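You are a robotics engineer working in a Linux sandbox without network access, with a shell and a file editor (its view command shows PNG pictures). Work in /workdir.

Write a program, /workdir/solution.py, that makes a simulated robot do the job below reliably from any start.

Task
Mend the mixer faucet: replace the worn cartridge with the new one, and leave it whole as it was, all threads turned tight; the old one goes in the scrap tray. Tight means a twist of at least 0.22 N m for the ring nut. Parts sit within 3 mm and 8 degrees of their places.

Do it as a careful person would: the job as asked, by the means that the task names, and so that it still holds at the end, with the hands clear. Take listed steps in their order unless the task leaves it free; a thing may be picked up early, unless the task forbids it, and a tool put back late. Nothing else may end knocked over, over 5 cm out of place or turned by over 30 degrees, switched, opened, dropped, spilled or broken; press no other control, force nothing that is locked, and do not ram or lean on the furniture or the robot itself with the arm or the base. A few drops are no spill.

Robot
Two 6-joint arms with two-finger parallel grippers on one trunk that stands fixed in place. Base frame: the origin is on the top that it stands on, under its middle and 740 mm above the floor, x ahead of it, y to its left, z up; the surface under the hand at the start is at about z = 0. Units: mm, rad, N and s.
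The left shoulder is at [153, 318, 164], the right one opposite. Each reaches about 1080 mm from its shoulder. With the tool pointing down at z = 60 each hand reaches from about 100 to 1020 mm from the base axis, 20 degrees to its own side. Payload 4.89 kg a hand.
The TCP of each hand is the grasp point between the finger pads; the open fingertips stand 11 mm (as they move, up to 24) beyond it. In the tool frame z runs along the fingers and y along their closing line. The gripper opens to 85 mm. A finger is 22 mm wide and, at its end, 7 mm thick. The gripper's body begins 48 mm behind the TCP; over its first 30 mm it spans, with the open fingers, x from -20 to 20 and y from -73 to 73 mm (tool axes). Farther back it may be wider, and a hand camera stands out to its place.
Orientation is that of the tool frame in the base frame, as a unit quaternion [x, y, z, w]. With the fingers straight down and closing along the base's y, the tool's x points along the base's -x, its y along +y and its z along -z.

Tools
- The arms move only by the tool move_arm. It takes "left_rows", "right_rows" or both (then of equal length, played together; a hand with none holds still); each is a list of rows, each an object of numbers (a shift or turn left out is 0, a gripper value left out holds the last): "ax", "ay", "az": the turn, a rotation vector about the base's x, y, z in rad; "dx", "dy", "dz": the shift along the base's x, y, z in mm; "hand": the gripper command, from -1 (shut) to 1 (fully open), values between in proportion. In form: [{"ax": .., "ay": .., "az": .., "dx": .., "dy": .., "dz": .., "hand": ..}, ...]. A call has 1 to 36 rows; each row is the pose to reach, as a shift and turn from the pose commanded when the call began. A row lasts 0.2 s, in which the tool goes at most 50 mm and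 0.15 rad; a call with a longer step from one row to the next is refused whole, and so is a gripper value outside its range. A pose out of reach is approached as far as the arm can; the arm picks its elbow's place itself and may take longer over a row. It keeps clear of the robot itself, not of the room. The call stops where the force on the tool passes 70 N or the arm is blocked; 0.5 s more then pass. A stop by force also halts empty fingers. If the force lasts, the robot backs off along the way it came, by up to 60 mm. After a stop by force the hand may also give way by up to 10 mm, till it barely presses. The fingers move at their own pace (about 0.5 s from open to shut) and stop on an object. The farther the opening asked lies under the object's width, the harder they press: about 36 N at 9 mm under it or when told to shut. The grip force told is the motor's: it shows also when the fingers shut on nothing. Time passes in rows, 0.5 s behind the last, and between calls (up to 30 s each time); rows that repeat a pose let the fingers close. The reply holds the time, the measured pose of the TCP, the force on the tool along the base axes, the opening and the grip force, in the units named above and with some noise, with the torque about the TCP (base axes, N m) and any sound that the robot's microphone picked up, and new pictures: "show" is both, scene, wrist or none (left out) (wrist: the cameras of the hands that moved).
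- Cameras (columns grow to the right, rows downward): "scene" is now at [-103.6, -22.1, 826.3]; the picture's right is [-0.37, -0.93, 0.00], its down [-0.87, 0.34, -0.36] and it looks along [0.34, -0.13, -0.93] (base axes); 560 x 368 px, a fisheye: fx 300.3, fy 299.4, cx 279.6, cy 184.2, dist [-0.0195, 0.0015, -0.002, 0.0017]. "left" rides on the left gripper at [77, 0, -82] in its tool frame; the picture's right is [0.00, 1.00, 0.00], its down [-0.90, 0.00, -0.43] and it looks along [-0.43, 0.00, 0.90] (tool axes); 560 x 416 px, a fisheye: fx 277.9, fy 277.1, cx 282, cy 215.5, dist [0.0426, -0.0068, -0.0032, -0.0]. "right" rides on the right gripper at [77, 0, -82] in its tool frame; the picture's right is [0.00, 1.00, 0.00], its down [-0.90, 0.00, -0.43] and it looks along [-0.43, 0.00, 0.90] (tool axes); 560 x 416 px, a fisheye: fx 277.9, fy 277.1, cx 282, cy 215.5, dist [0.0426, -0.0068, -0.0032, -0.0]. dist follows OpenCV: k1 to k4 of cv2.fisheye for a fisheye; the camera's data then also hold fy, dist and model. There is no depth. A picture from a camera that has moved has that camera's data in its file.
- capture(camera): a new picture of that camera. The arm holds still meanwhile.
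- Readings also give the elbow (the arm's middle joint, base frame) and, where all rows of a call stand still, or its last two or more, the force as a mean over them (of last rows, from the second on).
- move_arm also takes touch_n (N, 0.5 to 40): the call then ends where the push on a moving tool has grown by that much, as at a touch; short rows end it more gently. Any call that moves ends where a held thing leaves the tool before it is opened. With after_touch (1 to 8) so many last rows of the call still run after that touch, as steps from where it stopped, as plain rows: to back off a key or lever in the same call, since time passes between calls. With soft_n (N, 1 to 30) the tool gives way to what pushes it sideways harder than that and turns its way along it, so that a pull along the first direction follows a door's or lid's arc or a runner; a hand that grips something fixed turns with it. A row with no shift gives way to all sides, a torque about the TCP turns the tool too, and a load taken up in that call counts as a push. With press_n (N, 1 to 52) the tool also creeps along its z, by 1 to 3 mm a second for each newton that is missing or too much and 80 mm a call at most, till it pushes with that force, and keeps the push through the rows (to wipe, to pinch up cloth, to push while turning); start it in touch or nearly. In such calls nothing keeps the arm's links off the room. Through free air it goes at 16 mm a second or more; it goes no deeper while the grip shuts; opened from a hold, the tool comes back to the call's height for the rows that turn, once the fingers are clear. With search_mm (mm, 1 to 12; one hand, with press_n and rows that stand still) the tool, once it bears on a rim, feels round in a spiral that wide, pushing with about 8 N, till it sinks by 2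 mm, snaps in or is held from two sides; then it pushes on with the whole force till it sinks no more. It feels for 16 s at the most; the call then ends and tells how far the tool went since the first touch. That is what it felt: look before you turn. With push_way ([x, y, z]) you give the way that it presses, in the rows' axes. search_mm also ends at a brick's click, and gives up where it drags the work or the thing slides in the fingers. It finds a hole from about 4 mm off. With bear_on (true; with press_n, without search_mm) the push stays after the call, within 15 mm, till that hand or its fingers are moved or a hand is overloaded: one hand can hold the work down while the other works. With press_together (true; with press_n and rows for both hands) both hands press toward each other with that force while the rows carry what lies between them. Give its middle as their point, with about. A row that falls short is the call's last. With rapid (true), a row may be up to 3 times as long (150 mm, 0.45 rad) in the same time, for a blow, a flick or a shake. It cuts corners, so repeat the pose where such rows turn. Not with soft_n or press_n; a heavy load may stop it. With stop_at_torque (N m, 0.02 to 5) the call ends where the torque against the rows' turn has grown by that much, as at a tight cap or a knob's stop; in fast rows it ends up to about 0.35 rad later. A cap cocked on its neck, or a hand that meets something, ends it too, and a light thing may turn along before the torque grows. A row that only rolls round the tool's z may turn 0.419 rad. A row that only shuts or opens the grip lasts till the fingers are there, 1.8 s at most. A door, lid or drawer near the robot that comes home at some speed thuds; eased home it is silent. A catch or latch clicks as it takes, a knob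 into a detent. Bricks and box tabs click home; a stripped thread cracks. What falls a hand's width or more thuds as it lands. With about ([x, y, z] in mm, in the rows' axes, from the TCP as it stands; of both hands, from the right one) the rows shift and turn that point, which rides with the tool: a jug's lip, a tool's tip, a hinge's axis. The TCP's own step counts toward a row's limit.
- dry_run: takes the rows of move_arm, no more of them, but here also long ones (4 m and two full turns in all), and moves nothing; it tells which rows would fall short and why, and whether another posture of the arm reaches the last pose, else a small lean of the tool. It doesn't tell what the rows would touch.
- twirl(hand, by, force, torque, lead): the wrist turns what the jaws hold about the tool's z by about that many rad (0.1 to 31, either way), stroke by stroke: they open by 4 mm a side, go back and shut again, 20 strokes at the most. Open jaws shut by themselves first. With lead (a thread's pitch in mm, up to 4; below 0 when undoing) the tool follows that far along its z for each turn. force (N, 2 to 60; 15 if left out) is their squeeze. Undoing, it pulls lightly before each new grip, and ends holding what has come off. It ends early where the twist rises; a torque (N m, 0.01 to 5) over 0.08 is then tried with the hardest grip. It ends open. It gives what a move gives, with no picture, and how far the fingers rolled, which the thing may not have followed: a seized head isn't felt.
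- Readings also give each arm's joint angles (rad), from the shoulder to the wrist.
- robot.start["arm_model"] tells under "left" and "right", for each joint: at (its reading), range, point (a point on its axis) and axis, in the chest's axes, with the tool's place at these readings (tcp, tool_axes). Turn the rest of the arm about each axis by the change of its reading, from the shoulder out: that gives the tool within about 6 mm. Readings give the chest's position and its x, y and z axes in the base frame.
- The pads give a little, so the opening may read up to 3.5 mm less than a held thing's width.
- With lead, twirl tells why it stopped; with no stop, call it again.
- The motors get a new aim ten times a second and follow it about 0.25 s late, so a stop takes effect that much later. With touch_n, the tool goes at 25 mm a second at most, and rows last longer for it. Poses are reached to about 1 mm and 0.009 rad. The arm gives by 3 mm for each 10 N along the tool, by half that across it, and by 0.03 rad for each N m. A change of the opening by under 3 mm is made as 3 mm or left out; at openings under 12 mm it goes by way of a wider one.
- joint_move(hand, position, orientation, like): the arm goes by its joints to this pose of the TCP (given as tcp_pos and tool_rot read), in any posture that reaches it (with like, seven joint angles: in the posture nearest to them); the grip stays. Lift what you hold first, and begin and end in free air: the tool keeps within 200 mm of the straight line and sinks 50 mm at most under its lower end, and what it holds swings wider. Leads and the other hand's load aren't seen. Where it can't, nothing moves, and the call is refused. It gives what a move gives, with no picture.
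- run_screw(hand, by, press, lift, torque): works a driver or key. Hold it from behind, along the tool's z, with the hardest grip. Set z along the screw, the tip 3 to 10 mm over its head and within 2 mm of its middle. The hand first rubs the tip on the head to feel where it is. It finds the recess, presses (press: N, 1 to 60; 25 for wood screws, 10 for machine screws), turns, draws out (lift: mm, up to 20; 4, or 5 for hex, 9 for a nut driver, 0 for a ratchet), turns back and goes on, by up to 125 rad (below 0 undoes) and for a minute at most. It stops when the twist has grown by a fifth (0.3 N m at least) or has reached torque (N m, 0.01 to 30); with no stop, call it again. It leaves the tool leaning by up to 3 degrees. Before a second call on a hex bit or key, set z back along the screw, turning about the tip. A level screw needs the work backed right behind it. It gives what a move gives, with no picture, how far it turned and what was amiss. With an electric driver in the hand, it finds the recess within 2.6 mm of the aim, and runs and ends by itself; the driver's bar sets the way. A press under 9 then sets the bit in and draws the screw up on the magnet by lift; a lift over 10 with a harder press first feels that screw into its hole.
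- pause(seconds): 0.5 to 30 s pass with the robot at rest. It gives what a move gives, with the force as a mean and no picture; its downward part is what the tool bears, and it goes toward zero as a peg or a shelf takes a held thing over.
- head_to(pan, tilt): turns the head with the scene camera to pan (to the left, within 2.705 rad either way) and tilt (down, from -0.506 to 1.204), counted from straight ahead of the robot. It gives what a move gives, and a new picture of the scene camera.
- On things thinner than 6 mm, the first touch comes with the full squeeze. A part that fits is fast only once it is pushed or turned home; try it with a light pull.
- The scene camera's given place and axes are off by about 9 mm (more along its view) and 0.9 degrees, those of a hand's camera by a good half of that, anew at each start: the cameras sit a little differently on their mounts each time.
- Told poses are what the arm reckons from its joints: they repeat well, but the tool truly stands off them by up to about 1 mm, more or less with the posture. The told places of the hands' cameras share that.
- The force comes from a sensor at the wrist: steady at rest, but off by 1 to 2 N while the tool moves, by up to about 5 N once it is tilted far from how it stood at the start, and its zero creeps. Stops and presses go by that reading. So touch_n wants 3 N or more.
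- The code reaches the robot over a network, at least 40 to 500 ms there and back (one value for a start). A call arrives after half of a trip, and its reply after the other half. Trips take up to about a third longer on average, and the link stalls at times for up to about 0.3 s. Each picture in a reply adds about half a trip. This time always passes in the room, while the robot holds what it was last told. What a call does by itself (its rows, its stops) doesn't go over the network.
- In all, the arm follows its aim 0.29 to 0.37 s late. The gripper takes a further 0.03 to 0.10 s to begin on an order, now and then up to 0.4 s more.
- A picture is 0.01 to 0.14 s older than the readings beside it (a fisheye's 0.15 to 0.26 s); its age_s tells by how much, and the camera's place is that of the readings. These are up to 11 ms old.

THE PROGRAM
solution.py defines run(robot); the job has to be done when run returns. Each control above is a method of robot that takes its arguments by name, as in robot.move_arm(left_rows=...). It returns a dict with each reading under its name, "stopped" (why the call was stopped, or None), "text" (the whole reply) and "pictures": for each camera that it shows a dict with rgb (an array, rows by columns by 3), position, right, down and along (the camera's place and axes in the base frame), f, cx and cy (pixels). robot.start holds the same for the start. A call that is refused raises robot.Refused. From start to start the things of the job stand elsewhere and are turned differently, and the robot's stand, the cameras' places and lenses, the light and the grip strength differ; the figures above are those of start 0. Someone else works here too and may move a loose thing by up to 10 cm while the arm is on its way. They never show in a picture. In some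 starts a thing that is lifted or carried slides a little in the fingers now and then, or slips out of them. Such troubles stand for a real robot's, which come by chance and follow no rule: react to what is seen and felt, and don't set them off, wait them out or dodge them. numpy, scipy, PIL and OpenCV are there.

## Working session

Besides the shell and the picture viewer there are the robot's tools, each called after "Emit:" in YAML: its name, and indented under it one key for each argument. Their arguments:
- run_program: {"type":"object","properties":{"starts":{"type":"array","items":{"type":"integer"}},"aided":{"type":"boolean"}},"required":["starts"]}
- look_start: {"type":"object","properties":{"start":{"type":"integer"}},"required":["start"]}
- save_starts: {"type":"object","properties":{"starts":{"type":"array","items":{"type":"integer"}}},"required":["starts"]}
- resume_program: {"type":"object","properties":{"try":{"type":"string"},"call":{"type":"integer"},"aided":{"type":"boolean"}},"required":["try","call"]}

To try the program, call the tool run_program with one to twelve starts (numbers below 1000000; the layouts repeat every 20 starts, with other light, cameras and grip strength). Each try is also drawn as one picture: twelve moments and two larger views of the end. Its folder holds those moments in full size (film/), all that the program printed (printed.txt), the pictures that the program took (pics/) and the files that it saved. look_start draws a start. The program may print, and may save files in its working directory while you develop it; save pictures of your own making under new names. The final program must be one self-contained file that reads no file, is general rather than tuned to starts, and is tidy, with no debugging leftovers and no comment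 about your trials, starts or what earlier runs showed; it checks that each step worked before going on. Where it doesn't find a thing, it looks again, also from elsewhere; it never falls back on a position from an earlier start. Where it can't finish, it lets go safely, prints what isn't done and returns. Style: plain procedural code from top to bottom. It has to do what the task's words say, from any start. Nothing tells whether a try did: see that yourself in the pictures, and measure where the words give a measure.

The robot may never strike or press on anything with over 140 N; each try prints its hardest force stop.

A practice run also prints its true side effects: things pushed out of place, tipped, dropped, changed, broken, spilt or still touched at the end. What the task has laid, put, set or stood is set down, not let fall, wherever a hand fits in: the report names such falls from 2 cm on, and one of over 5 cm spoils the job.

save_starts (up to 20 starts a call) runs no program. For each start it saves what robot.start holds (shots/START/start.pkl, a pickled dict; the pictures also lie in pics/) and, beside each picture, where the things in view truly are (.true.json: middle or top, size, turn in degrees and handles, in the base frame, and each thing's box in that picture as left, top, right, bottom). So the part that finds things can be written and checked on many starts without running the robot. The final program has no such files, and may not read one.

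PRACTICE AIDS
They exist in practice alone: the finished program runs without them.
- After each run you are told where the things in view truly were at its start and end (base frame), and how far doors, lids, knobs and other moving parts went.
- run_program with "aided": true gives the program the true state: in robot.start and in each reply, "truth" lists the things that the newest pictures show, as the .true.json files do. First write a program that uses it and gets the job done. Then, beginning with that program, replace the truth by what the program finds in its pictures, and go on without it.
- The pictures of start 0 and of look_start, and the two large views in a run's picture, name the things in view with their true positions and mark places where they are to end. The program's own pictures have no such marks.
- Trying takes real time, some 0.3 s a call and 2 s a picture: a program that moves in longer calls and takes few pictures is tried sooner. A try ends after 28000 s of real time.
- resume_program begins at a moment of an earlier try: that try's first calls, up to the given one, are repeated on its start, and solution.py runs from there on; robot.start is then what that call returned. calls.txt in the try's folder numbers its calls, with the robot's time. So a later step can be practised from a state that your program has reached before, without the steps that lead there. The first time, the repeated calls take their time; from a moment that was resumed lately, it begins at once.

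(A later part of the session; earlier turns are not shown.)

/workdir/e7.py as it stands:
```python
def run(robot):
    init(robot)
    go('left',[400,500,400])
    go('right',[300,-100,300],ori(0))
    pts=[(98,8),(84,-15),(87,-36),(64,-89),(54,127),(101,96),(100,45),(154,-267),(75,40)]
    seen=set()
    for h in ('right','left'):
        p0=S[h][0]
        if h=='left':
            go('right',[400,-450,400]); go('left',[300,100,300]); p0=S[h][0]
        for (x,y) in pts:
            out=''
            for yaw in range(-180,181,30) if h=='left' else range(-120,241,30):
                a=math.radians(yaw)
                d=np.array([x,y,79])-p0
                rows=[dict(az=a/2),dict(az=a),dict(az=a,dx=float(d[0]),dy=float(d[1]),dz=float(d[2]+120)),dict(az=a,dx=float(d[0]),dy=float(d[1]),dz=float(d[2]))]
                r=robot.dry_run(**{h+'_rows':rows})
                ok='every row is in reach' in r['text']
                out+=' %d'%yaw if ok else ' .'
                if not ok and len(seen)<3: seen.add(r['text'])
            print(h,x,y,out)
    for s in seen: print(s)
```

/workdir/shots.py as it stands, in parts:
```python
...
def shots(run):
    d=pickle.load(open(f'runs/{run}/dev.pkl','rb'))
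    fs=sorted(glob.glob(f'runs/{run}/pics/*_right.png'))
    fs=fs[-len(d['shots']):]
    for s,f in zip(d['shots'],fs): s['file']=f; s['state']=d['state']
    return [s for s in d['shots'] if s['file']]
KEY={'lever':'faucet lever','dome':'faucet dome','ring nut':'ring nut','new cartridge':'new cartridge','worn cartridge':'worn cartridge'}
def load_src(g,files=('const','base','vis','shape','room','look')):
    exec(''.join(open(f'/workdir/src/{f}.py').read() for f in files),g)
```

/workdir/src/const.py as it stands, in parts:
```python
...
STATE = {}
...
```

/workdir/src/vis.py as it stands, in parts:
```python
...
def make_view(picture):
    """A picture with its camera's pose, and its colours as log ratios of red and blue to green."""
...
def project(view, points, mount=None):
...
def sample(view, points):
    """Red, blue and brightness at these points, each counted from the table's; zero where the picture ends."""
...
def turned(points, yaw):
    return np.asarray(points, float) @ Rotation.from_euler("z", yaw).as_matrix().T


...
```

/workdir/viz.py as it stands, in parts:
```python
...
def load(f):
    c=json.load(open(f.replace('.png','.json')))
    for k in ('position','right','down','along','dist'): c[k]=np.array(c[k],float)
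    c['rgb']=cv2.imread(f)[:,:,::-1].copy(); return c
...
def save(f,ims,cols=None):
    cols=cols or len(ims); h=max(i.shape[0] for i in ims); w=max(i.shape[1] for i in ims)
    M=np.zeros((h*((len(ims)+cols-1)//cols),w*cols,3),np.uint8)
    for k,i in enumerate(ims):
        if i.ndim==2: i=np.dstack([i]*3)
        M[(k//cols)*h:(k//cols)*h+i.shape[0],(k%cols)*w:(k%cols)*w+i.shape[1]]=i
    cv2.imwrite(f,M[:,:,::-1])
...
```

```bash
cd /workdir; cat > lg.py <<'EOF'
"""lg.py RUN 'pattern' [after] [before]: compact log excerpt"""
import sys,re
run,pat=sys.argv[1],sys.argv[2]; after=int(sys.argv[3]) if len(sys.argv)>3 else 30; before=int(sys.argv[4]) if len(sys.argv)>4 else 0
keep=sys.argv[5] if len(sys.argv)>5 else None
L=open(f'/workdir/runs/{run}/log.txt').read().split('\n')
i=next(k for k,l in enumerate(L) if re.search(pat,l))
for l in L[max(0,i-before):i+after]:
    if 'every row is in reach' in l: continue
    if ' TRUTH ' in l:
        h,t=l.split(' TRUTH '); l=h.split()[0]+' T '+'; '.join(x for x in t.split('; ') if not keep or re.search(keep,x))
    l=re.sub(r"; the commanded pose[^']*?(['\"]|$)","",l); l=re.sub(r"s line, as far along as the tool got","",l)
    l=l.replace('the force on the tool changed by as much as was asked','TOUCH').replace('(right hand)','').replace('right hand would fall short','SHORT')
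    l=re.sub(r' t=[\d.]+','',l); l=re.sub(r' Tz[-\d.]+','',l); l=l.replace('>move ',' ').replace('>set_fingers','')
    print(l[:210])
EOF
python3 lg.py 019_start40 'DROP new' 50 0 newcart; python3 lg.py 019_start50 'DROP new' 40 0 newcart
```

```text
## DROP new cartridge [208.20 107.70 235.00 1.81 -0.36]
173 put_on>lower_on>travel [208.2, 107.6, 234.9] y103.7 t-20.6 F[0.7, 0.2, 0.5] op32.7 ['heard: thud']
174 put_on>lower_on>travel [208.2, 107.6, 234.9] y103.7 t-20.6 F[0.5, 0.2, 0.5] op0.0 
## MISHAP deliberate drop of the new cartridge
175 free_hand>let_go [208.2, 107.6, 234.8] y103.7 t-20.6 F[0.6, 0.3, 0.6] op21.9 
176 feel_top>travel>travel [268.7, 179.7, 224.9] y179.8 t-0.2 F[0.9, 0.3, 0.7] op0.0 
177 take_off>feel_top>descend [268.7, 179.8, 178.2] y179.7 t-0.1 F[0.8, 0.0, 0.9] op0.0 
## top new cartridge -7.97
178 take_off>feel_top>rise [268.5, 179.6, 235.1] y179.7 t-0.1 F[0.7, -0.2, -0.1] op0.0 
179 take_off>free_hand>let_go [268.4, 179.6, 235.1] y179.7 t0.5 F[0.5, 0.2, -0.3] op21.9 
181 look_from>travel>travel [440.1, -200.1, 419.9] y0.1 t-0.5 F[0.6, -0.2, 0.1] op85.2 
182 T newcart [129.0, 133.0, 17.0] -94.0/90
## candidate new cartridge 0.19 [152.50 128.50 0.00 -3.21 upright]
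184 look_from>travel>travel [240.0, -170.0, 419.6] y0.1 t0.0 F[0.6, 0.3, 0.1] op85.2 
185 T newcart [129.0, 133.0, 17.0] -94.0/90
## candidate new cartridge 0.80 [127.00 130.50 0.00 -0.02 lying]
187 inspect>travel>travel [127.4, 131.1, 200.4] y0.1 t0.3 F[0.5, 0.0, 0.4] op85.2 
188 T newcart [129.0, 133.0, 17.0] -94.0/90
## sight new cartridge [[0.83 127.00 132.00 0.00 -0.07 lying]]
190 approach>travel>travel [142.4, 130.1, 119.7] y176.1 t19.7 F[0.9, 0.4, 0.3] op57.3 
191 T newcart [129.0, 133.0, 17.0] -94.0/90
## sight new cartridge [[0.80 128.00 131.50 0.00 -0.05 lying]]
192 put_on>fetch>pick_up [143.3, 131.3, 112.7] y176.7 t20.2 F[0.4, -0.8, 2.8] op57.3 
193 fetch>pick_up>descend [143.1, 131.8, 112.2] y176.8 t20.0 F[-0.5, 0.1, 2.4] op57.6 ["stopped in row 3 : TOUCH"]
## MISHAP the fingers missed the new cartridge
194 free_hand>let_go [142.9, 130.7, 112.2] y176.8 t20.0 F[0.6, 0.7, -0.1] op79.5 
195 free_hand>rise [142.9, 131.3, 235.1] y177.0 t20.2 F[0.3, 0.2, -0.5] op79.5 
197 approach>travel>travel [144.2, 130.0, 119.8] y177.0 t20.2 F[0.4, 0.5, -0.1] op57.6 
198 T newcart [129.0, 133.0, 17.0] -94.0/90
## sight new cartridge [[0.79 128.50 131.50 0.00 -0.05 lying]]
199 put_on>fetch>pick_up [144.1, 131.1, 112.9] y176.9 t20.2 F[0.7, -1.0, 2.8] op57.6 
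200 fetch>pick_up>descend [143.8, 131.1, 112.7] y176.9 t20.0 F[-0.1, -0.6, 2.5] op57.6 ["stopped in row 3 : TOUCH"]
## MISHAP the fingers missed the new cartridge
201 free_hand>let_go [143.8, 131.1, 112.7] y177.0 t20.1 F[0.7, 0.2, 0.1] op79.5 
202 free_hand>rise [143.6, 131.5, 234.9] y176.9 t20.1 F[0.5, 0.0, 0.0] op79.5 
204 approach>travel>travel [144.7, 130.6, 119.6] y176.8 t20.1 F[0.5, -0.2, 0.2] op57.6 
205 T newcart [129.0, 133.0, 17.0] -94.0/90
## sight new cartridge [[0.78 129.00 131.50 0.00 -0.05 lying]]
206 put_on>fetch>pick_up [143.8, 131.0, 112.7] y176.9 t20.2 F[0.9, -0.8, 3.0] op57.6 
207 fetch>pick_up>descend [143.5, 131.7, 112.3] y176.9 t20.0 F[0.2, -0.1, 2.2] op57.6 ["stopped in row 3 : TOUCH"]
## MISHAP the fingers missed the new cartridge
208 free_hand>let_go [144.0, 130.7, 112.0] y176.8 t20.1 F[1.0, 0.5, 0.1] op79.5 
209 free_hand>rise [143.7, 130.3, 235.1] y176.9 t20.0 F[0.6, 0.0, -0.2] op79.5 
## DROP new cartridge [291.70 69.50 234.90 0.22 0.07]
145 put_on>lower_on>travel [291.6, 69.4, 234.8] y12.6 t4.3 F[-0.2, -0.5, 0.6] op32.8 ['heard: thud']
146 put_on>lower_on>travel [291.6, 69.4, 234.8] y12.6 t4.3 F[0.0, -0.8, 0.6] op0.0 
## MISHAP deliberate drop of the new cartridge
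147 free_hand>let_go [291.6, 69.4, 234.8] y12.6 t4.3 F[0.0, -0.5, 0.6] op22.0 
148 feel_top>travel>travel [320.5, 180.1, 225.0] y-0.2 t-0.2 F[0.1, -0.1, 1.4] op0.0 
149 take_off>feel_top>descend [320.8, 180.2, 178.3] y-0.2 t-0.2 F[0.2, -0.4, 1.0] op0.0 
## top new cartridge -7.87
150 take_off>feel_top>rise [320.6, 179.7, 234.7] y-0.3 t-0.3 F[-0.2, -0.2, 1.5] op0.0 
151 take_off>free_hand>let_go [320.7, 179.8, 234.7] y-0.3 t-0.0 F[0.0, -0.1, 1.8] op22.0 
153 look_from>travel>travel [439.9, -200.1, 420.2] y0.3 t-0.1 F[0.1, 0.4, 0.5] op85.1 
154 T 
## candidate new cartridge 0.71 [259.00 22.00 4.00 1.61 lying]
156 inspect>travel>travel [259.2, 22.1, 199.6] y-0.3 t0.0 F[0.4, -0.2, 1.0] op85.1 
157 T 
## sight new cartridge [[0.74 258.00 23.00 4.00 1.41 lying] [0.74 258.00 23.00 4.00 1.41 lying]]
159 approach>travel>travel [260.9, 42.7, 124.3] y80.9 t0.2 F[0.2, -0.1, 1.4] op57.2 
160 T 
## sight new cartridge [[0.74 258.50 22.50 4.00 1.56 lying]]
161 put_on>fetch>pick_up [259.0, 42.1, 116.7] y89.5 t-0.4 F[0.5, 0.1, 1.7] op57.2 
162 fetch>pick_up>descend [259.2, 42.6, 75.0] y89.5 t-0.3 F[0.3, -0.3, 3.0] op57.6 ["stopped in row 11 : TOUCH"]
## MISHAP the fingers missed the new cartridge
163 free_hand>let_go>ease>nudge [259.0, 42.5, 75.8] y89.4 t-0.3 F[0.1, 0.0, 1.4] op57.2 
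164 free_hand>let_go [259.0, 42.5, 75.8] y89.4 t-0.4 F[0.1, 0.2, 1.2] op79.2 
165 free_hand>rise [258.8, 42.5, 235.0] y89.4 t-0.4 F[0.1, -0.3, 0.6] op79.2 
167 approach>travel>travel [258.9, 46.7, 123.6] y89.7 t20.1 F[0.6, -0.5, 1.5] op57.2 
168 T 
## sight new cartridge [[0.77 259.00 23.00 4.00 1.57 lying]]
169 put_on>fetch>pick_up [258.6, 47.8, 116.0] y89.6 t20.0 F[0.7, -0.6, 2.0] op57.2 
170 fetch>pick_up>descend [258.7, 48.2, 71.7] y89.6 t20.1 F[0.4, -0.8, 2.9] op57.6 ["stopped in row 11 : TOUCH"]
## MISHAP the fingers missed the new cartridge
171 free_hand>let_go>ease>nudge [259.1, 47.4, 72.8] y89.6 t20.0 F[0.1, -0.6, 1.5] op57.2 
172 free_hand>let_go [259.1, 47.4, 72.7] y89.6 t20.5 F[0.4, -0.2, 1.7] op79.2 
173 free_hand>rise [259.0, 47.9, 234.5] y89.7 t20.2 F[0.6, -0.5, 1.3] op79.2 
175 approach>travel>travel [258.5, 47.5, 124.4] y90.1 t20.0 F[0.7, -0.4, 2.3] op57.2 
```

```bash
cd /workdir && cat mont.py | head -20; python3 - <<'EOF'
from PIL import Image
import glob
ims=[]
for s in (40,41,42,43,45,46,48,50):
    fs=sorted(glob.glob(f'runs/019_start{s}/pics/*right.png'))
    im=Image.open(fs[-1]).convert('RGB').crop((60,0,500,300)); ims.append(im)
W=Image.new('RGB',(440*3,300*3))
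for k,im in enumerate(ims): W.paste(im,(440*(k%3),300*(k//3)))
W.save('tmp/m.png')
EOF
```

```text
import sys
from PIL import Image
def mont(files,out,cols=3,scale=1.0,rot=0,crop=None):
    ims=[Image.open(f).convert('RGB') for f in files]
    if crop: ims=[i.crop(crop) for i in ims]
    if rot: ims=[i.rotate(rot,expand=True) for i in ims]
    ims=[i.resize((int(i.width*scale),int(i.height*scale)),Image.LANCZOS) for i in ims]
    w=max(i.width for i in ims);h=max(i.height for i in ims)
    cols=min(cols,len(ims))
    M=Image.new('RGB',(w*cols,h*((len(ims)+cols-1)//cols)))
    for k,im in enumerate(ims): M.paste(im,((k%cols)*w,(k//cols)*h))
    M.save(out)
if __name__=='__main__':
    import argparse
    a=argparse.ArgumentParser();a.add_argument('files',nargs='+');a.add_argument('-o',default='tmp/m.png');a.add_argument('-c',type=int,default=3);a.add_argument('-s',type=float,default=1);a.add_argument('-r',type=int,default=0);a.add_argument('--crop',default=None)
    a=a.parse_args();mont(a.files,a.o,a.c,a.s,a.r,tuple(map(int,a.crop.split(','))) if a.crop else None)
```

View /workdir/tmp/m.png

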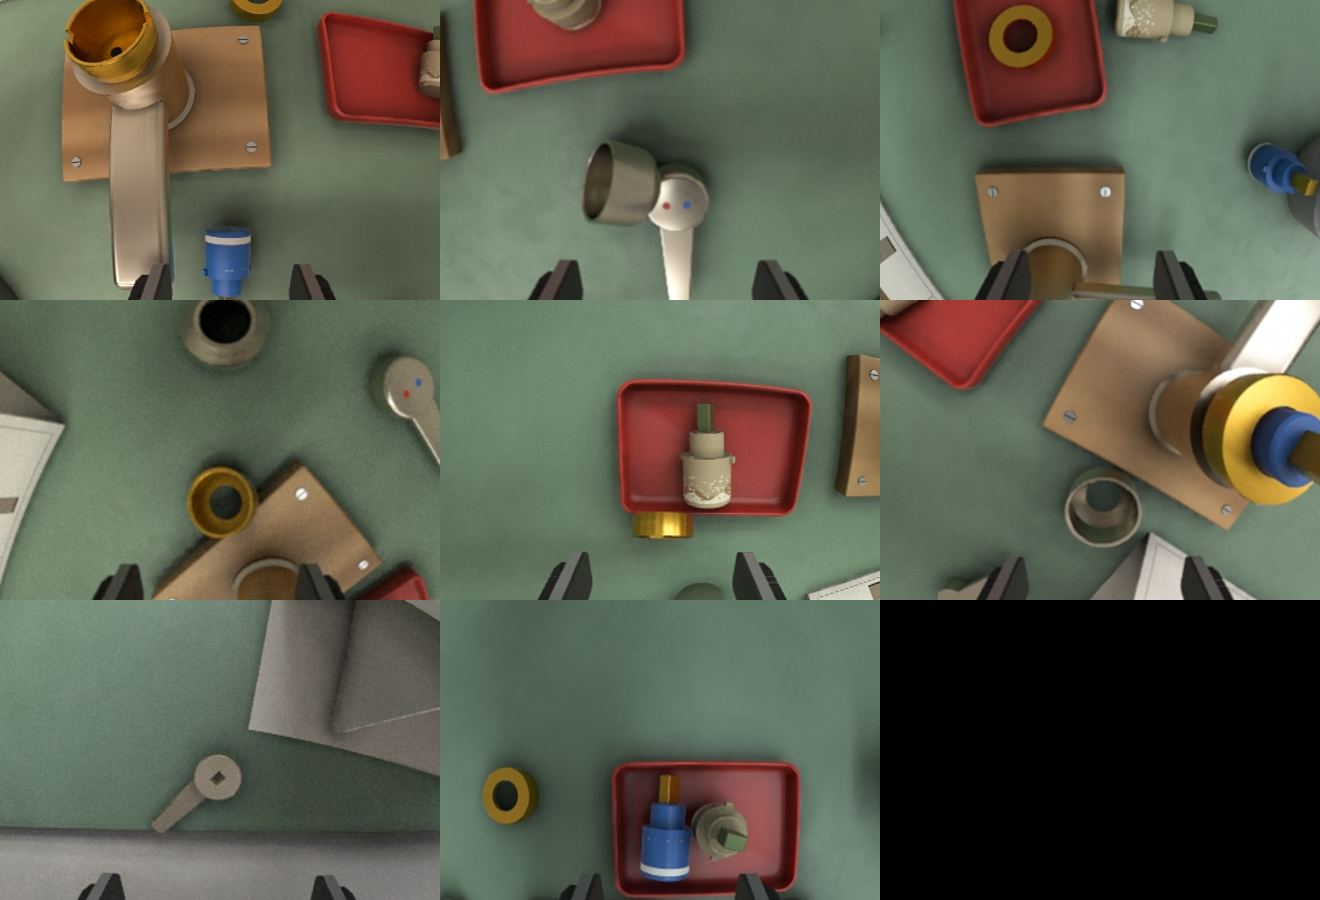

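```bash
cd /workdir && python3 lg.py 019_start41 'DROP dome' 46 0 dome | tail -32 | cut -c1-170; echo; python3 lg.py 019_start42 'DROP worn' 75 0 worn | tail -62 | cut -c1-170
```

```text
208 take_off>feel_top>descend [370.7, 130.6, 158.8] y179.8 t0.1 F[0.1, -0.5, -0.3] op26.7 
## top dome -8.10
209 take_off>feel_top>rise [370.1, 130.1, 235.1] y179.8 t0.0 F[0.6, -0.1, -0.9] op26.7 
210 take_off>free_hand>let_go [370.2, 130.2, 235.0] y179.8 t0.0 F[0.6, -0.2, -0.8] op48.7 
212 look_from>travel>travel [439.4, -200.0, 420.0] y0.1 t0.2 F[-0.4, 0.0, -0.3] op85.3 
213 T faucdome [278.0, -95.0, 28.0] 119.0/118
## candidate dome 0.72 [280.00 -95.00 0.00 2.96 lying]
215 inspect>travel>travel [280.3, -95.1, 199.9] y0.0 t-0.0 F[-0.6, -0.3, 0.4] op85.3 
216 T faucdome [278.0, -95.0, 28.0] 119.0/118
## sight dome [[0.75 277.50 -96.00 0.00 -0.73 lying]]
218 approach>travel>travel [280.0, -97.6, 120.2] y-41.8 t0.1 F[0.0, -0.1, -0.4] op76.3 
219 T faucdome [278.0, -95.0, 28.0] 119.0/118
## sight dome [[0.64 285.00 -97.00 0.00 2.62 lying]]
220 put_on>fetch>pick_up [282.2, -95.7, 111.7] y-29.9 t-0.1 F[0.4, 0.1, -0.6] op76.3 
221 fetch>pick_up>descend [282.7, -95.4, 39.3] y-30.0 t-0.0 F[0.6, -0.2, 0.9] op76.3 ["stopped in row 16 : TOUCH"]
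## MISHAP the fingers missed the dome
222 free_hand>let_go [282.6, -95.5, 39.2] y-30.0 t-0.0 F[0.3, -0.4, -0.5] op80.3 
223 free_hand>rise [282.6, -95.4, 234.9] y-30.0 t-0.0 F[-0.2, -0.4, -0.9] op80.3 
225 approach>travel>travel [282.7, -95.6, 120.7] y-30.0 t-0.0 F[0.5, -0.3, -1.0] op76.3 
226 T faucdome [278.0, -95.0, 28.0] 119.0/117
## sight dome [[0.64 281.00 -96.50 0.00 0.86 lying]]
228 approach>travel>travel [282.4, -94.5, 119.6] y49.1 t0.1 F[0.1, 0.2, -0.6] op76.3 
229 T faucdome [278.0, -95.0, 28.0] 119.0/117
## sight dome [[0.74 277.00 -99.00 0.00 -1.07 lying]]
231 approach>travel>travel [279.0, -101.3, 119.9] y118.8 t-0.2 F[0.4, -0.2, -0.2] op76.3 
232 T faucdome [278.0, -95.0, 28.0] 119.0/117
## sight dome [[0.76 277.00 -103.50 0.00 1.34 lying]]
234 approach>travel>travel [277.1, -100.5, 119.8] y76.6 t0.1 F[0.2, -0.6, -0.1] op76.3 
235 T faucdome [278.0, -95.0, 28.0] 119.0/117
## sight dome [[0.75 278.00 -99.00 0.00 2.95 lying]]
237 approach>travel>travel [275.4, -99.0, 120.4] y-10.7 t0.1 F[0.3, -0.6, -0.3] op76.3 
238 T faucdome [278.0, -95.0, 28.0] 119.0/117

## DROP worn cartridge [285.50 -119.00 169.20 -0.00 0.55]
119 put_away>set_down>travel [285.4, -119.1, 169.2] y-0.1 t31.4 F[-0.3, 0.7, 0.6] op45.5 ['heard: thud']
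120 put_away>set_down>travel [285.5, -119.1, 169.1] y-0.1 t31.4 F[-0.3, 0.6, 0.5] op13.7 
## MISHAP deliberate drop of the worn cartridge
121 free_hand>let_go [285.5, -119.1, 169.1] y-0.1 t31.4 F[-0.2, 0.7, 0.5] op35.5 
122 free_hand>rise [285.1, -119.2, 234.8] y-0.1 t31.3 F[-0.4, 0.5, -0.5] op35.5 
123 feel_top>travel>travel [270.0, 80.0, 225.0] y-0.1 t0.3 F[-0.6, 0.2, 0.2] op0.0 
124 take_off>feel_top>descend [270.0, 80.1, 178.4] y-0.1 t0.1 F[-0.2, 0.5, 0.1] op0.0 
## top worn cartridge -7.77
125 take_off>feel_top>rise [270.0, 79.7, 235.0] y-0.1 t0.1 F[-0.5, 0.8, -0.1] op0.0 
126 take_off>free_hand>let_go [270.1, 79.7, 234.9] y-0.1 t0.1 F[-0.4, 0.9, -0.3] op21.8 
128 look_from>travel>travel [439.9, -200.2, 419.6] y-0.1 t0.1 F[-0.3, 0.8, -0.4] op84.7 
129 T worncart [183.0, -122.0, 17.0] -93.0/90
## candidate worn cartridge 0.67 [312.00 136.00 18.00 -2.91 lying]
131 inspect>travel>travel [312.4, 136.7, 200.6] y-0.1 t0.1 F[-0.8, 0.8, 0.1] op84.7 
132 T worncart [183.0, -122.0, 17.0] -93.0/90
## sight worn cartridge [[0.56 229.00 125.50 18.00 1.57 lying]]
134 approach>travel>travel [229.2, 145.0, 137.8] y-89.5 t-0.2 F[-0.1, 0.7, 0.4] op57.0 
135 T worncart [183.0, -122.0, 17.0] -93.0/90
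## sight worn cartridge [[0.42 308.50 133.00 18.00 -1.73 lying] [0.42 248.00 159.50 18.00 -3.00 lying]]
137 inspect>travel>travel [228.6, 125.4, 200.1] y-45.1 t0.0 F[-0.8, 0.1, 0.1] op84.7 
138 T worncart [183.0, -122.0, 17.0] -93.0/90
## sight worn cartridge [[0.48 241.50 153.50 18.00 -2.99 lying] [0.41 306.50 130.50 18.00 1.74 lying]]
140 look_from>travel>travel [440.0, -200.0, 420.1] y0.0 t-0.0 F[-0.9, 0.3, -0.2] op84.7 
141 T worncart [183.0, -122.0, 17.0] -93.0/90
## candidate worn cartridge 0.67 [312.50 136.00 18.00 -2.93 lying]
143 inspect>travel>travel [312.0, 136.0, 200.1] y0.0 t0.1 F[-0.6, 0.4, 0.2] op84.7 
144 T worncart [183.0, -122.0, 17.0] -93.0/90
## sight worn cartridge [[0.56 225.00 126.50 18.00 1.42 lying]]
146 approach>travel>travel [229.2, 146.5, 137.6] y-98.3 t-0.1 F[-0.4, 0.9, 0.6] op57.0 
147 T worncart [183.0, -122.0, 17.0] -93.0/90
## sight worn cartridge [[0.51 311.00 79.50 18.00 1.75 lying] [0.40 230.00 124.50 18.00 -1.57 lying]]
149 approach>travel>travel [278.3, 119.2, 234.8] y86.0 t18.5 F[0.2, 0.6, -0.9] op57.0 
150 approach>travel>travel [305.4, 104.3, 143.2] y100.2 t20.2 F[-3.2, 1.1, 13.3] op59.2 
151 T worncart [183.0, -122.0, 17.0] -93.0/90
## sight worn cartridge [[0.61 231.50 38.50 18.00 -1.39 lying] [0.55 291.50 17.50 18.00 0.00 lying]]
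153 approach>travel>travel [236.9, 13.3, 133.0] y99.6 t-20.1 F[-1.3, 0.4, 1.0] op57.0 
154 T worncart [183.0, -122.0, 17.0] -93.0/90
## sight worn cartridge [[0.61 253.50 3.50 18.00 -3.29 lying] [0.58 308.00 58.50 18.00 1.62 lying]]
156 approach>travel>travel [229.5, 6.8, 137.8] y171.5 t20.0 F[0.1, 0.9, 0.2] op57.0 
157 T worncart [183.0, -122.0, 17.0] -93.0/90
## sight worn cartridge [[0.58 311.50 40.50 18.00 1.71 lying] [0.56 254.00 40.00 18.00 -3.20 lying]]
## MISHAP the worn cartridge does not keep its place
158 free_hand>let_go [229.5, 6.8, 138.0] y171.5 t20.0 F[-0.1, 0.8, 0.0] op78.8 
159 free_hand>rise [229.3, 6.8, 234.8] y171.5 t20.0 F[-0.6, 0.7, -0.7] op78.8 
160 look_from>travel>travel [284.9, -118.4, 330.0] y149.7 t0.1 F[-0.8, 0.8, -0.2] op84.7 
161 T worncart [183.0, -122.0, 17.0] -93.0/90
163 inspect>travel>travel [311.3, 40.5, 200.1] y135.1 t0.2 F[-0.4, 0.8, 0.1] op84.7 
164 T worncart [183.0, -122.0, 17.0] -93.0/90
## sight worn cartridge [[0.62 296.50 133.00 18.00 -0.02 lying] [0.59 238.00 29.00 18.00 -1.52 lying]]
166 approach>travel>travel [316.8, 132.6, 138.2] y178.9 t-0.2 F[-0.4, 0.7, 0.6] op57.0 
167 T worncart [183.0, -122.0, 17.0] -93.0/90
## sight worn cartridge [[0.58 299.50 48.50 18.00 0.28 lying] [0.57 273.50 124.50 18.00 -2.96 lying]]
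169 approach>travel>travel [322.8, 55.3, 138.0] y195.6 t-20.0 F[0.0, 0.1, 0.5] op57.0 
170 T worncart [183.0, -122.0, 17.0] -93.0/90
## sight worn cartridge [[0.63 280.50 19.00 18.00 2.64 lying] [0.63 283.00 138.50 18.00 -2.64 lying]]
172 approach>travel>travel [289.3, 37.7, 234.9] y13.4 t12.6 F[0.1, 0.5, 0.0] op57.0 
173 approach>travel>travel [267.6, 27.5, 140.4] y-28.7 t20.3 F[-0.3, 1.4, 9.8] op58.1 
174 T worncart [183.0, -122.0, 17.0] -93.0/90
## sight worn cartridge [[0.57 248.50 16.00 18.00 -3.13 lying]]
```

```bash
cd /workdir && python3 lg.py 019_start43 'DROP ring' 40 0 ring | tail -20 | cut -c1-170; echo; python3 lg.py 019_start46 'DROP dome' 40 0 dome | tail -22 | cut -c1-170;  echo; python3 lg.py 019_start48 'DROP lever' 40 0 leve | tail -24 | cut -c1-250
```

```text
214 free_hand>let_go>ease>nudge [370.5, 80.1, 136.6] y0.1 t0.2 F[-0.5, -1.7, 1.3] op40.9 
215 take_off>free_hand>let_go [370.5, 80.0, 135.7] y0.1 t0.2 F[-0.1, 0.0, -0.2] op62.6 
216 take_off>free_hand>rise [370.4, 80.2, 235.6] y0.1 t-0.2 F[-0.6, 0.0, -0.5] op62.6 
218 look_from>travel>travel [439.4, -199.8, 419.7] y-0.5 t0.1 F[0.2, 1.5, 0.1] op84.7 
219 T ringnut [449.0, 54.0, 19.0] 58.0/149
## candidate ring nut 0.73 [449.50 49.50 0.00 -2.36 lying]
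221 inspect>travel>travel [450.3, 49.6, 200.1] y135.1 t0.3 F[-0.6, 0.4, 0.4] op84.7 
222 T ringnut [449.0, 54.0, 19.0] 58.0/149
## sight ring nut [[0.73 449.50 55.00 0.00 0.00 upright]]
224 approach>travel>travel [449.3, 55.1, 119.7] y135.1 t-0.3 F[0.0, 0.7, 0.1] op70.0 
225 T ringnut [449.0, 54.0, 19.0] 58.0/149
## sight ring nut [[0.70 448.00 56.00 0.00 0.00 upright]]
226 put_on>fetch>pick_up [448.2, 55.8, 112.1] y135.1 t-0.3 F[0.3, 0.4, 0.6] op70.0 
227 fetch>pick_up>descend [448.4, 56.4, 36.2] y135.1 t-0.1 F[0.3, 0.9, 2.5] op70.0 ["stopped in row 18 : TOUCH"]
## MISHAP the fingers missed the ring nut
228 free_hand>let_go [448.0, 56.0, 35.9] y135.1 t-0.2 F[-0.6, 1.0, 0.2] op80.1 
229 free_hand>rise [447.4, 55.7, 235.1] y135.1 t-0.1 F[0.0, 0.5, -0.1] op80.1 
231 approach>travel>travel [448.1, 55.9, 119.5] y135.1 t0.4 F[-0.3, 0.3, -0.2] op70.0 
232 T ringnut [449.0, 54.0, 19.0] 58.0/149
## sight ring nut [[0.70 448.00 56.00 0.00 0.00 upright]]

230 look_from>travel>travel [439.8, -200.6, 419.7] y-0.1 t-0.2 F[-0.3, 0.2, -0.9] op85.1 
231 T 
## candidate dome 0.62 [485.00 108.00 0.00 1.32 lying]
233 inspect>travel>travel [485.2, 28.9, 200.2] y90.0 t0.4 F[-0.5, 0.2, -0.4] op85.1 
234 T 
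## sight dome [[0.46 364.50 16.00 18.00 2.25 lying] [0.46 425.00 76.00 18.00 -2.51 lying]]
## candidate dome 0.24 [328.00 18.00 18.00 0.00 upright]
236 look_from>travel>travel [240.2, -170.8, 420.2] y0.3 t-0.2 F[0.1, 0.4, -0.2] op85.1 
237 T 
## candidate dome 0.60 [477.50 108.00 0.00 0.96 lying]
239 inspect>travel>travel [477.1, 28.4, 199.9] y89.8 t0.2 F[0.2, 0.3, -0.1] op85.1 
240 T 
## sight dome [[0.45 371.00 14.00 18.00 2.41 lying] [0.44 460.50 62.00 0.00 0.00 inverted]]
242 look_from>travel>travel [240.2, 129.8, 420.0] y-0.1 t-0.2 F[0.0, 0.2, -0.3] op85.1 
243 T 
245 look_from>travel>travel [480.5, 149.8, 419.9] y180.2 t0.2 F[-0.1, 0.3, -0.2] op85.1 
246 T 
## candidate dome 0.46 [461.00 63.00 0.00 0.00 inverted]
248 inspect>travel>travel [460.0, 63.1, 200.0] y90.1 t-0.2 F[-0.4, 0.6, 0.0] op85.1 
249 T 
## sight dome [[0.58 483.00 121.00 0.00 0.81 lying] [0.48 361.00 22.00 18.00 2.41 lying]]
251 approach>travel>travel [483.1, 121.0, 119.9] y45.9 t-20.1 F[-0.1, 0.8, -0.7] op76.5 

40 T faucleve [683.0, 144.0, 13.0] -137.0/180
## candidate lever 0.78 [656.50 174.50 0.00 2.29 inverted]
42 inspect>travel>travel [656.3, 175.2, 199.8] y-0.1 t-0.3 F[-0.3, -0.6, 0.4] op85.3 
43 T faucleve [683.0, 144.0, 13.0] -137.0/180
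## sight lever [[0.83 656.50 174.00 0.00 2.32 inverted]]
## DONE take off the lever
44 take_hold>travel>travel [655.6, 174.2, 292.8] y-0.1 t-0.5 F[0.2, 0.0, 0.5] op75.9 ['right hand out of reach, approached as far as the arm can: row 3 (row 3: joint 3 at its end (1 is at the shoulder); short b
## MISHAP the hand was stopped on its way, or lost what it held
45 free_hand>let_go [655.5, 173.9, 292.8] y0.0 t-0.5 F[-0.2, 0.0, 0.6] op80.1 
46 feel_top>travel>travel [654.4, 173.0, 296.9] y0.0 t-0.5 F[-0.1, -0.1, 0.1] op26.8 ['right hand out of reach, approached as far as the arm can: row 1 (row 1: joint 3 at its end (1 is at the shoulder); short b
## MISHAP the hand was stopped on its way, or lost what it held
47 free_hand>let_go [654.4, 173.0, 296.9] y0.0 t-0.5 F[0.2, -0.1, 0.1] op48.9 
48 feel_top>travel>travel [654.0, 172.0, 300.8] y0.0 t-0.7 F[0.0, -0.4, 0.3] op26.8 ['right hand out of reach, approached as far as the arm can: row 1 (row 1: joint 3 at its end (1 is at the shoulder); short by
## MISHAP the hand was stopped on its way, or lost what it held
49 free_hand>let_go [654.0, 172.0, 300.8] y0.0 t-0.7 F[0.1, -0.4, 0.3] op48.9 
50 feel_top>travel>travel [652.9, 171.3, 304.7] y0.0 t-0.8 F[0.1, -0.5, 0.1] op26.8 ['right hand out of reach, approached as far as the arm can: row 1 (row 1: joint 3 at its end (1 is at the shoulder); short by
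## MISHAP the hand was stopped on its way, or lost what it held
51 free_hand>let_go [652.5, 171.6, 305.6] y0.0 t-1.3 F[-0.4, -0.2, 0.5] op48.9 
52 feel_top>travel>travel [652.8, 170.6, 308.9] y0.0 t-1.3 F[-0.1, -0.6, 0.5] op26.8 ['right hand out of reach, approached as far as the arm can: row 1 (row 1: joint 3 at its end (1 is at the shoulder); short b
## MISHAP the hand was stopped on its way, or lost what it held
53 free_hand>let_go [652.7, 170.6, 308.7] y0.0 t-1.3 F[0.1, -0.6, 0.5] op48.9 
54 rise [651.4, 169.9, 312.5] y0.0 t-1.3 F[-0.4, 0.0, 0.4] op48.9 ['right hand out of reach, approached as far as the arm can: row 1 (row 1: joint 3 at its end (1 is at the shoulder); short by 33.0 mm and 0.017
55 rise [650.9, 169.2, 316.4] y0.0 t-1.5 F[0.2, 0.0, 0.2] op48.9 ['right hand out of reach, approached as far as the arm can: row 1 (row 1: joint 3 at its end (1 is at the shoulder); short by 32.0 mm and 0.017 
```

```bash
cd /workdir
cp -r src old/src_v2; cat shots.py t14.py; grep -h "DROP\|MISHAP the .* slipped\|left holds" runs/019_*/log.txt | wc -l; grep -c "stand_up\|swing" runs/019_*/log.txt; grep -c "move_left" runs/019_*/log.txt
```

```text
import pickle,glob,viz,numpy as np
def shots(run):
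    d=pickle.load(open(f'runs/{run}/dev.pkl','rb'))
    fs=sorted(glob.glob(f'runs/{run}/pics/*_right.png'))
    fs=fs[-len(d['shots']):]
    for s,f in zip(d['shots'],fs): s['file']=f; s['state']=d['state']
    return [s for s in d['shots'] if s['file']]
KEY={'lever':'faucet lever','dome':'faucet dome','ring nut':'ring nut','new cartridge':'new cartridge','worn cartridge':'worn cartridge'}
def load_src(g,files=('const','base','vis','shape','room','look')):
    exec(''.join(open(f'/workdir/src/{f}.py').read() for f in files),g)
from shots import *
import sys,time
load_src(globals())
def note(*a): pass
for run in sorted(glob.glob('runs/'+sys.argv[1])):
    S=shots(run[5:]); st=dict(S[0]['state'])
    if 'faucet' not in st: continue
    STATE.update(st); STATE['table colour']=st.get('table colour',st.get('table_colour')); STATE['loose']={}
    views=[make_view(viz.load(s['file'])) for s in S[:6]]
    STATE['tall']=tall_columns(views)
    out=[]
    for sh,v in list(zip(S,views))[:3]:
        t=sh['truth'].get('new cartridge'); t0=time.time()
        f=sightings(v,'new cartridge',(380,-50),480)
        out.append(' '.join('%.2f%s@%.0f'%(s,th.stance[0],math.dist(th[1:3],t['centre'][:2]) if t else -1) for s,th in f[:2]) or ('none' if t else 'n/a'))
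    print(run[-7:],'start:',' | '.join(out))
    if run[5:8]!='016': continue
    STATE['loose']={'lever':Thing('lever',2000,0,0,0,'upright')}
    for name in KEY:
        out=[]
        for sh in S[-3:]:
            t=sh['truth'].get(KEY[name]); v=make_view(viz.load(sh['file']))
            f=sightings(v,name,(380,-50),480)
            out.append(' '.join('%.2f%s@%.0f'%(s,th.stance[0],math.dist(in_room(th,[-37.5*(name=='lever'),0,12])[:2],t['centre'][:2]) if t else -1) for s,th in f[:2]) or ('none' if t else 'n/a'))
        T=[sh['truth'][KEY[name]] for sh in S[-3:] if KEY[name] in sh['truth']]
        print('    ',name[:4],T and (T[0]['centre'],T[0]['tilt']),' | '.join(out))
23
runs/019_start40/log.txt:0
runs/019_start41/log.txt:0
runs/019_start42/log.txt:0
runs/019_start43/log.txt:10
runs/019_start45/log.txt:0
runs/019_start46/log.txt:0
runs/019_start48/log.txt:0
runs/019_start50/log.txt:0
runs/019_start40/log.txt:4
runs/019_start41/log.txt:4
runs/019_start42/log.txt:4
runs/019_start43/log.txt:4
runs/019_start45/log.txt:4
runs/019_start46/log.txt:4
runs/019_start48/log.txt:4
runs/019_start50/log.txt:4
```

```bash
cd /workdir && cat > t18.py <<'EOF'
from shots import *
import sys
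load_src(globals())
for run in sorted(glob.glob('runs/019_*'))+sorted(glob.glob('runs/018_*'))[:4]:
    S=shots(run[5:]); st=dict(S[0]['state']); STATE.update(st); STATE['loose']={}
    f=STATE['faucet']
    pts=np.array([[x,y,18] for x in range(-54,55,6) for y in range(-80,81,6) if abs(y)>45 and math.hypot(abs(x)-45,abs(y)-70)>9],float)
    pts=turned(pts,f[2])+[f[0],f[1],0]
    W=[];P={}
    for s in S:
        v=make_view(viz.load(s['file']))
        c=sample(v,pts); px=project(v,pts); ok=(c[:,2]>-1)&(px[:,1]<250)
        if ok.sum()>80: W.append(np.median(c[ok],0))
        if 'sight' in s['by']:
            for n,kind in (('worn cartridge','b'),('dome','c'),('lever','l'),('ring nut','n')):
                t=s['truth'].get(KEY[n])
                if t and t['tilt']==0 and t['centre'][2]<60 and math.dist(t['centre'][:2],s['pose'][:2])<45:
                    c0=np.array(t['centre'],float)
                    if n=='worn cartridge': q=[c0+[15*math.cos(a),15*math.sin(a),1] for a in np.arange(0,6.28,.3)]
                    if n=='dome': q=[c0+[21*math.cos(a),21*math.sin(a),12] for a in np.arange(0,6.28,.3)]
                    if n=='ring nut': q=[c0+[18*math.cos(a),18*math.sin(a),8] for a in np.arange(0,6.28,.3)]
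                    if n=='lever': q=[c0+[37+17*math.cos(a),17*math.sin(a),12] for a in np.arange(0,6.28,.3)]
                    P.setdefault(kind,[]).append(np.median(sample(v,np.array(q)),0))
    W=np.array(W); fm=lambda a:'(%.2f %.2f %.2f)'%tuple(a)
    print(run[9:],'wood',fm(np.percentile(W,10,0)),fm(np.median(W,0)),fm(np.percentile(W,90,0)),*[k+fm(np.median(v,0)) for k,v in sorted(P.items())])
EOF
python3 t18.py
```

```text
start40 wood (0.37 -0.20 -0.13) (0.38 -0.15 -0.04) (0.41 -0.12 0.05) c(0.17 -0.03 -0.28) l(0.22 0.01 -0.00)
start41 wood (0.37 -0.21 -0.14) (0.39 -0.17 -0.06) (0.42 -0.14 -0.03) b(0.26 -0.06 -0.09) c(0.21 -0.04 -0.26) l(0.24 0.04 -0.01) n(0.32 -0.69 0.17)
start42 wood (0.37 -0.20 -0.18) (0.39 -0.16 -0.05) (0.42 -0.12 0.01) c(0.18 -0.04 -0.26) l(0.25 0.02 0.03) n(0.45 -0.95 -0.17)
start43 wood (0.37 -0.19 -0.10) (0.39 -0.15 -0.02) (0.41 -0.11 0.08) b(0.26 -0.05 0.04) c(0.21 -0.00 -0.03) l(0.25 0.01 0.02) n(0.35 -0.74 0.19)
start45 wood (0.32 -0.20 -0.12) (0.38 -0.17 -0.03) (0.40 -0.10 0.03) c(0.21 -0.05 -0.29) l(0.25 0.02 0.02)
start46 wood (0.36 -0.21 -0.11) (0.38 -0.15 -0.01) (0.41 -0.10 0.08) c(0.19 -0.02 -0.24) l(0.04 0.01 -0.27) n(0.37 -0.78 0.13)
start48 wood (0.37 -0.19 -0.04) (0.38 -0.13 0.00) (0.41 -0.12 0.04)
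start50 wood (0.38 -0.19 -0.13) (0.40 -0.16 -0.06) (0.41 -0.13 0.00)
start0 wood (0.38 -0.19 -0.14) (0.39 -0.13 -0.05) (0.42 -0.12 0.03) b(0.27 -0.06 -0.08) c(0.20 -0.02 -0.24) l(0.23 0.06 0.36) n(0.23 -0.43 0.59)
start1 wood (0.37 -0.20 -0.13) (0.38 -0.15 -0.05) (0.41 -0.11 0.06) b(0.27 -0.06 -0.14) c(0.21 -0.01 -0.13) l(0.01 0.01 -0.16) n(0.34 -0.74 0.39)
start10 wood (0.37 -0.19 -0.13) (0.39 -0.15 -0.07) (0.41 -0.10 0.01) b(0.27 -0.06 -0.16) c(0.21 -0.01 -0.17) n(0.33 -0.77 0.22)
start13 wood (0.37 -0.20 -0.03) (0.38 -0.13 0.11) (0.41 -0.11 0.21) b(0.26 -0.05 0.06) c(0.19 -0.04 -0.36) l(0.23 0.05 0.38) n(0.43 -0.91 0.15)
```

```bash
cd /workdir && cat > t19.py <<'EOF'
from shots import *
import sys
from PIL import Image,ImageDraw
load_src(globals())
def box(d,v,f,x,y,z,col,k):
    P=turned([[a,b,c] for a in x for b in y for c in z],f[2])+[f[0],f[1],0]
    for i in range(8):
        for j in range(i):
            if bin(i^j).count('1')==1:
                q=project(v,np.linspace(P[i],P[j],12))*k+k/2-.5; d.line([tuple(p) for p in q],fill=col,width=1)
ims=[]
for run,idx in (('019_start40',[1,2,4,-1]),('019_start42',[-1,-3])):
    S=shots(run); STATE.update(S[0]['state']); f=STATE['faucet']
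    for i in idx:
        v=make_view(viz.load(S[i]['file'])); k=3
        im=Image.open(S[i]['file']).convert('RGB'); im=im.resize((im.width*k,im.height*k),Image.LANCZOS); d=ImageDraw.Draw(im)
        box(d,v,f,(-115,0),(-15,15),(68,88),'red',k)
        c=project(v,np.array([f[0]-60,f[1],80]))*k
        ims.append(im.crop((int(c[0]-220),int(c[1]-260),int(c[0]+220),int(c[1]+260))))
W=Image.new('RGB',(440*3,520*2))
for k,im in enumerate(ims): W.paste(im,(440*(k%3),520*(k//3)))
W.save('tmp/m.png')
EOF
python3 t19.py
```

```text
(no output)
```

View /workdir/tmp/m.png

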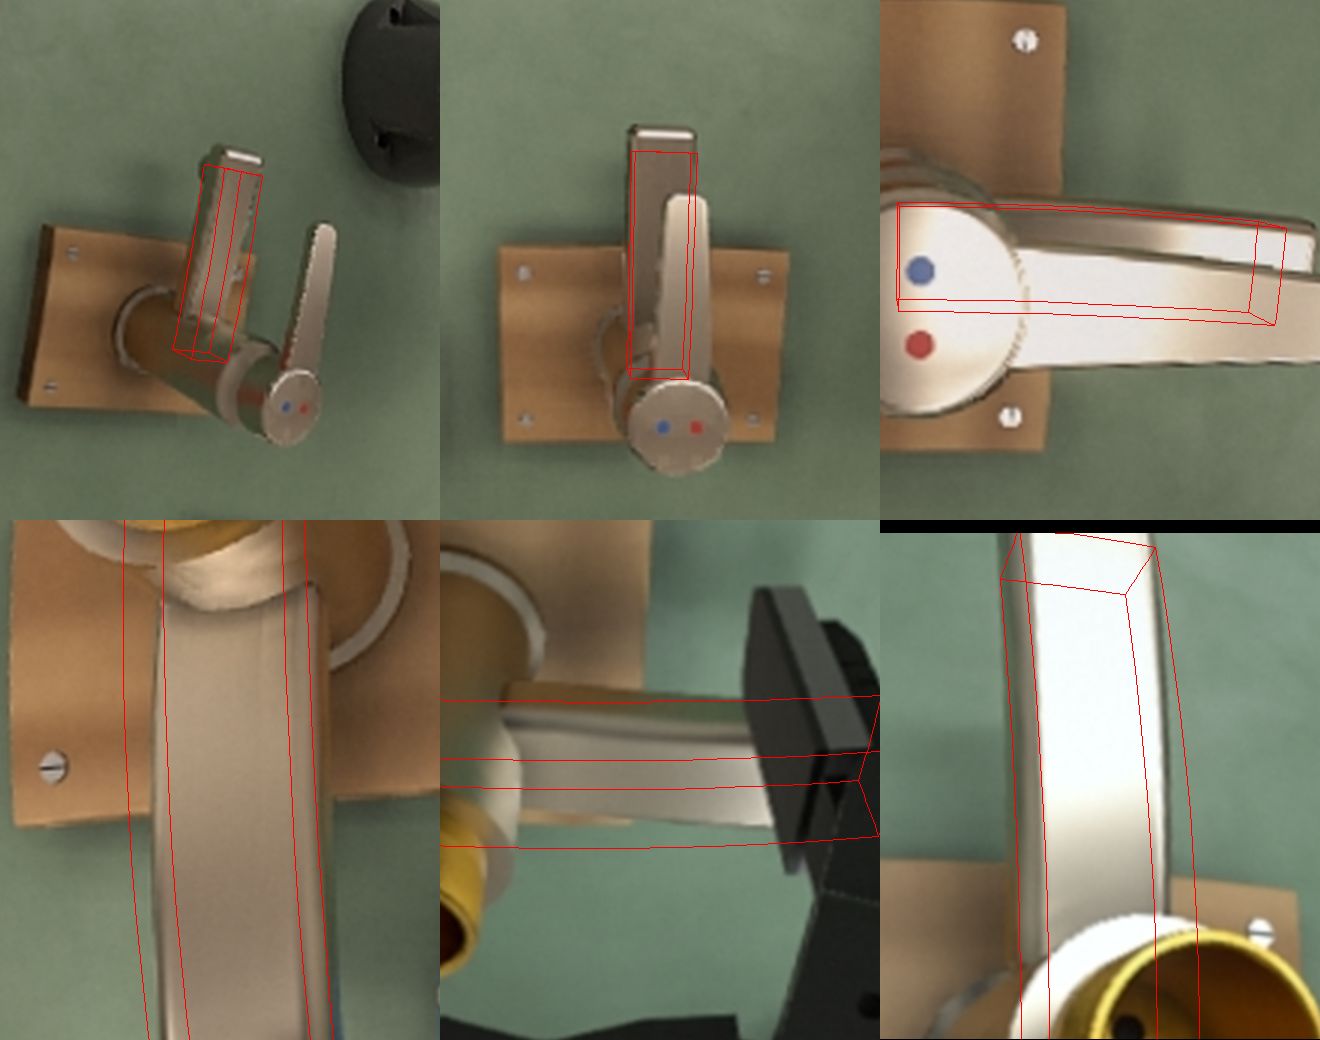

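```bash
cd /workdir && cat > t20.py <<'EOF'
from shots import *
from PIL import Image,ImageDraw
load_src(globals())
S=shots('019_start40'); STATE.update(S[0]['state']); f=STATE['faucet']; k=3
V={i:make_view(viz.load(S[i]['file'])) for i in (1,2,4)}
def px(i,p):
    c=project(V[i],np.array([f[0]-60,f[1],80]))*k
    return (np.array(p)+[int(c[0]-220),int(c[1]-260)]-k/2+.5)/k
for obs in ({1:(222,148),2:(634-440,129),4:(1315-880,228)},{1:(264,158),2:(697-440,129)}):
    r=least_squares(lambda P:np.concatenate([project(V[i],P+[f[0],f[1],0])-px(i,p) for i,p in obs.items()]),[-120,0,90.])
    print(r.x.round(1),r.fun.round(1))
def box(d,v,f,col,k):
    P=turned([[a,b,c+(-a)*SL] for a in (-128,-20) for b in (-16,16) for c in (Z0,Z1)],f[2])+[f[0],f[1],0]
    for i in range(8):
        for j in range(i):
            if bin(i^j).count('1')==1:
                q=project(v,np.linspace(P[i],P[j],12))*k+k/2-.5; d.line([tuple(p) for p in q],fill=col,width=1)
SL,Z0,Z1=0.17,55,72
ims=[]
for run,idx in (('019_start40',[0,1,-1]),('019_start42',[-1,-3,-6])):
    S=shots(run); STATE.update(S[0]['state']); f=STATE['faucet']
    for i in idx:
        v=make_view(viz.load(S[i]['file'])); k=3 if i>=0 else 1.6
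        im=Image.open(S[i]['file']).convert('RGB'); im=im.resize((int(im.width*k),int(im.height*k)),Image.LANCZOS); d=ImageDraw.Draw(im)
        box(d,v,f,'red',k)
        c=project(v,np.array([f[0]-70,f[1],80]))*k
        ims.append(im.crop((int(c[0]-220),int(c[1]-220),int(c[0]+220),int(c[1]+220))))
W=Image.new('RGB',(440*3,440*2))
for k,im in enumerate(ims): W.paste(im,(440*(k%3),440*(k//3)))
W.save('tmp/m.png')
EOF
python3 t20.py
```

```text
[-126.3  -15.6   84.9] [ 0.3  0.  -0.4 -0.2 -0.2  0.1]
[-126.4   15.    88. ] [ 0.1 -0.3 -0.   0.3]
```

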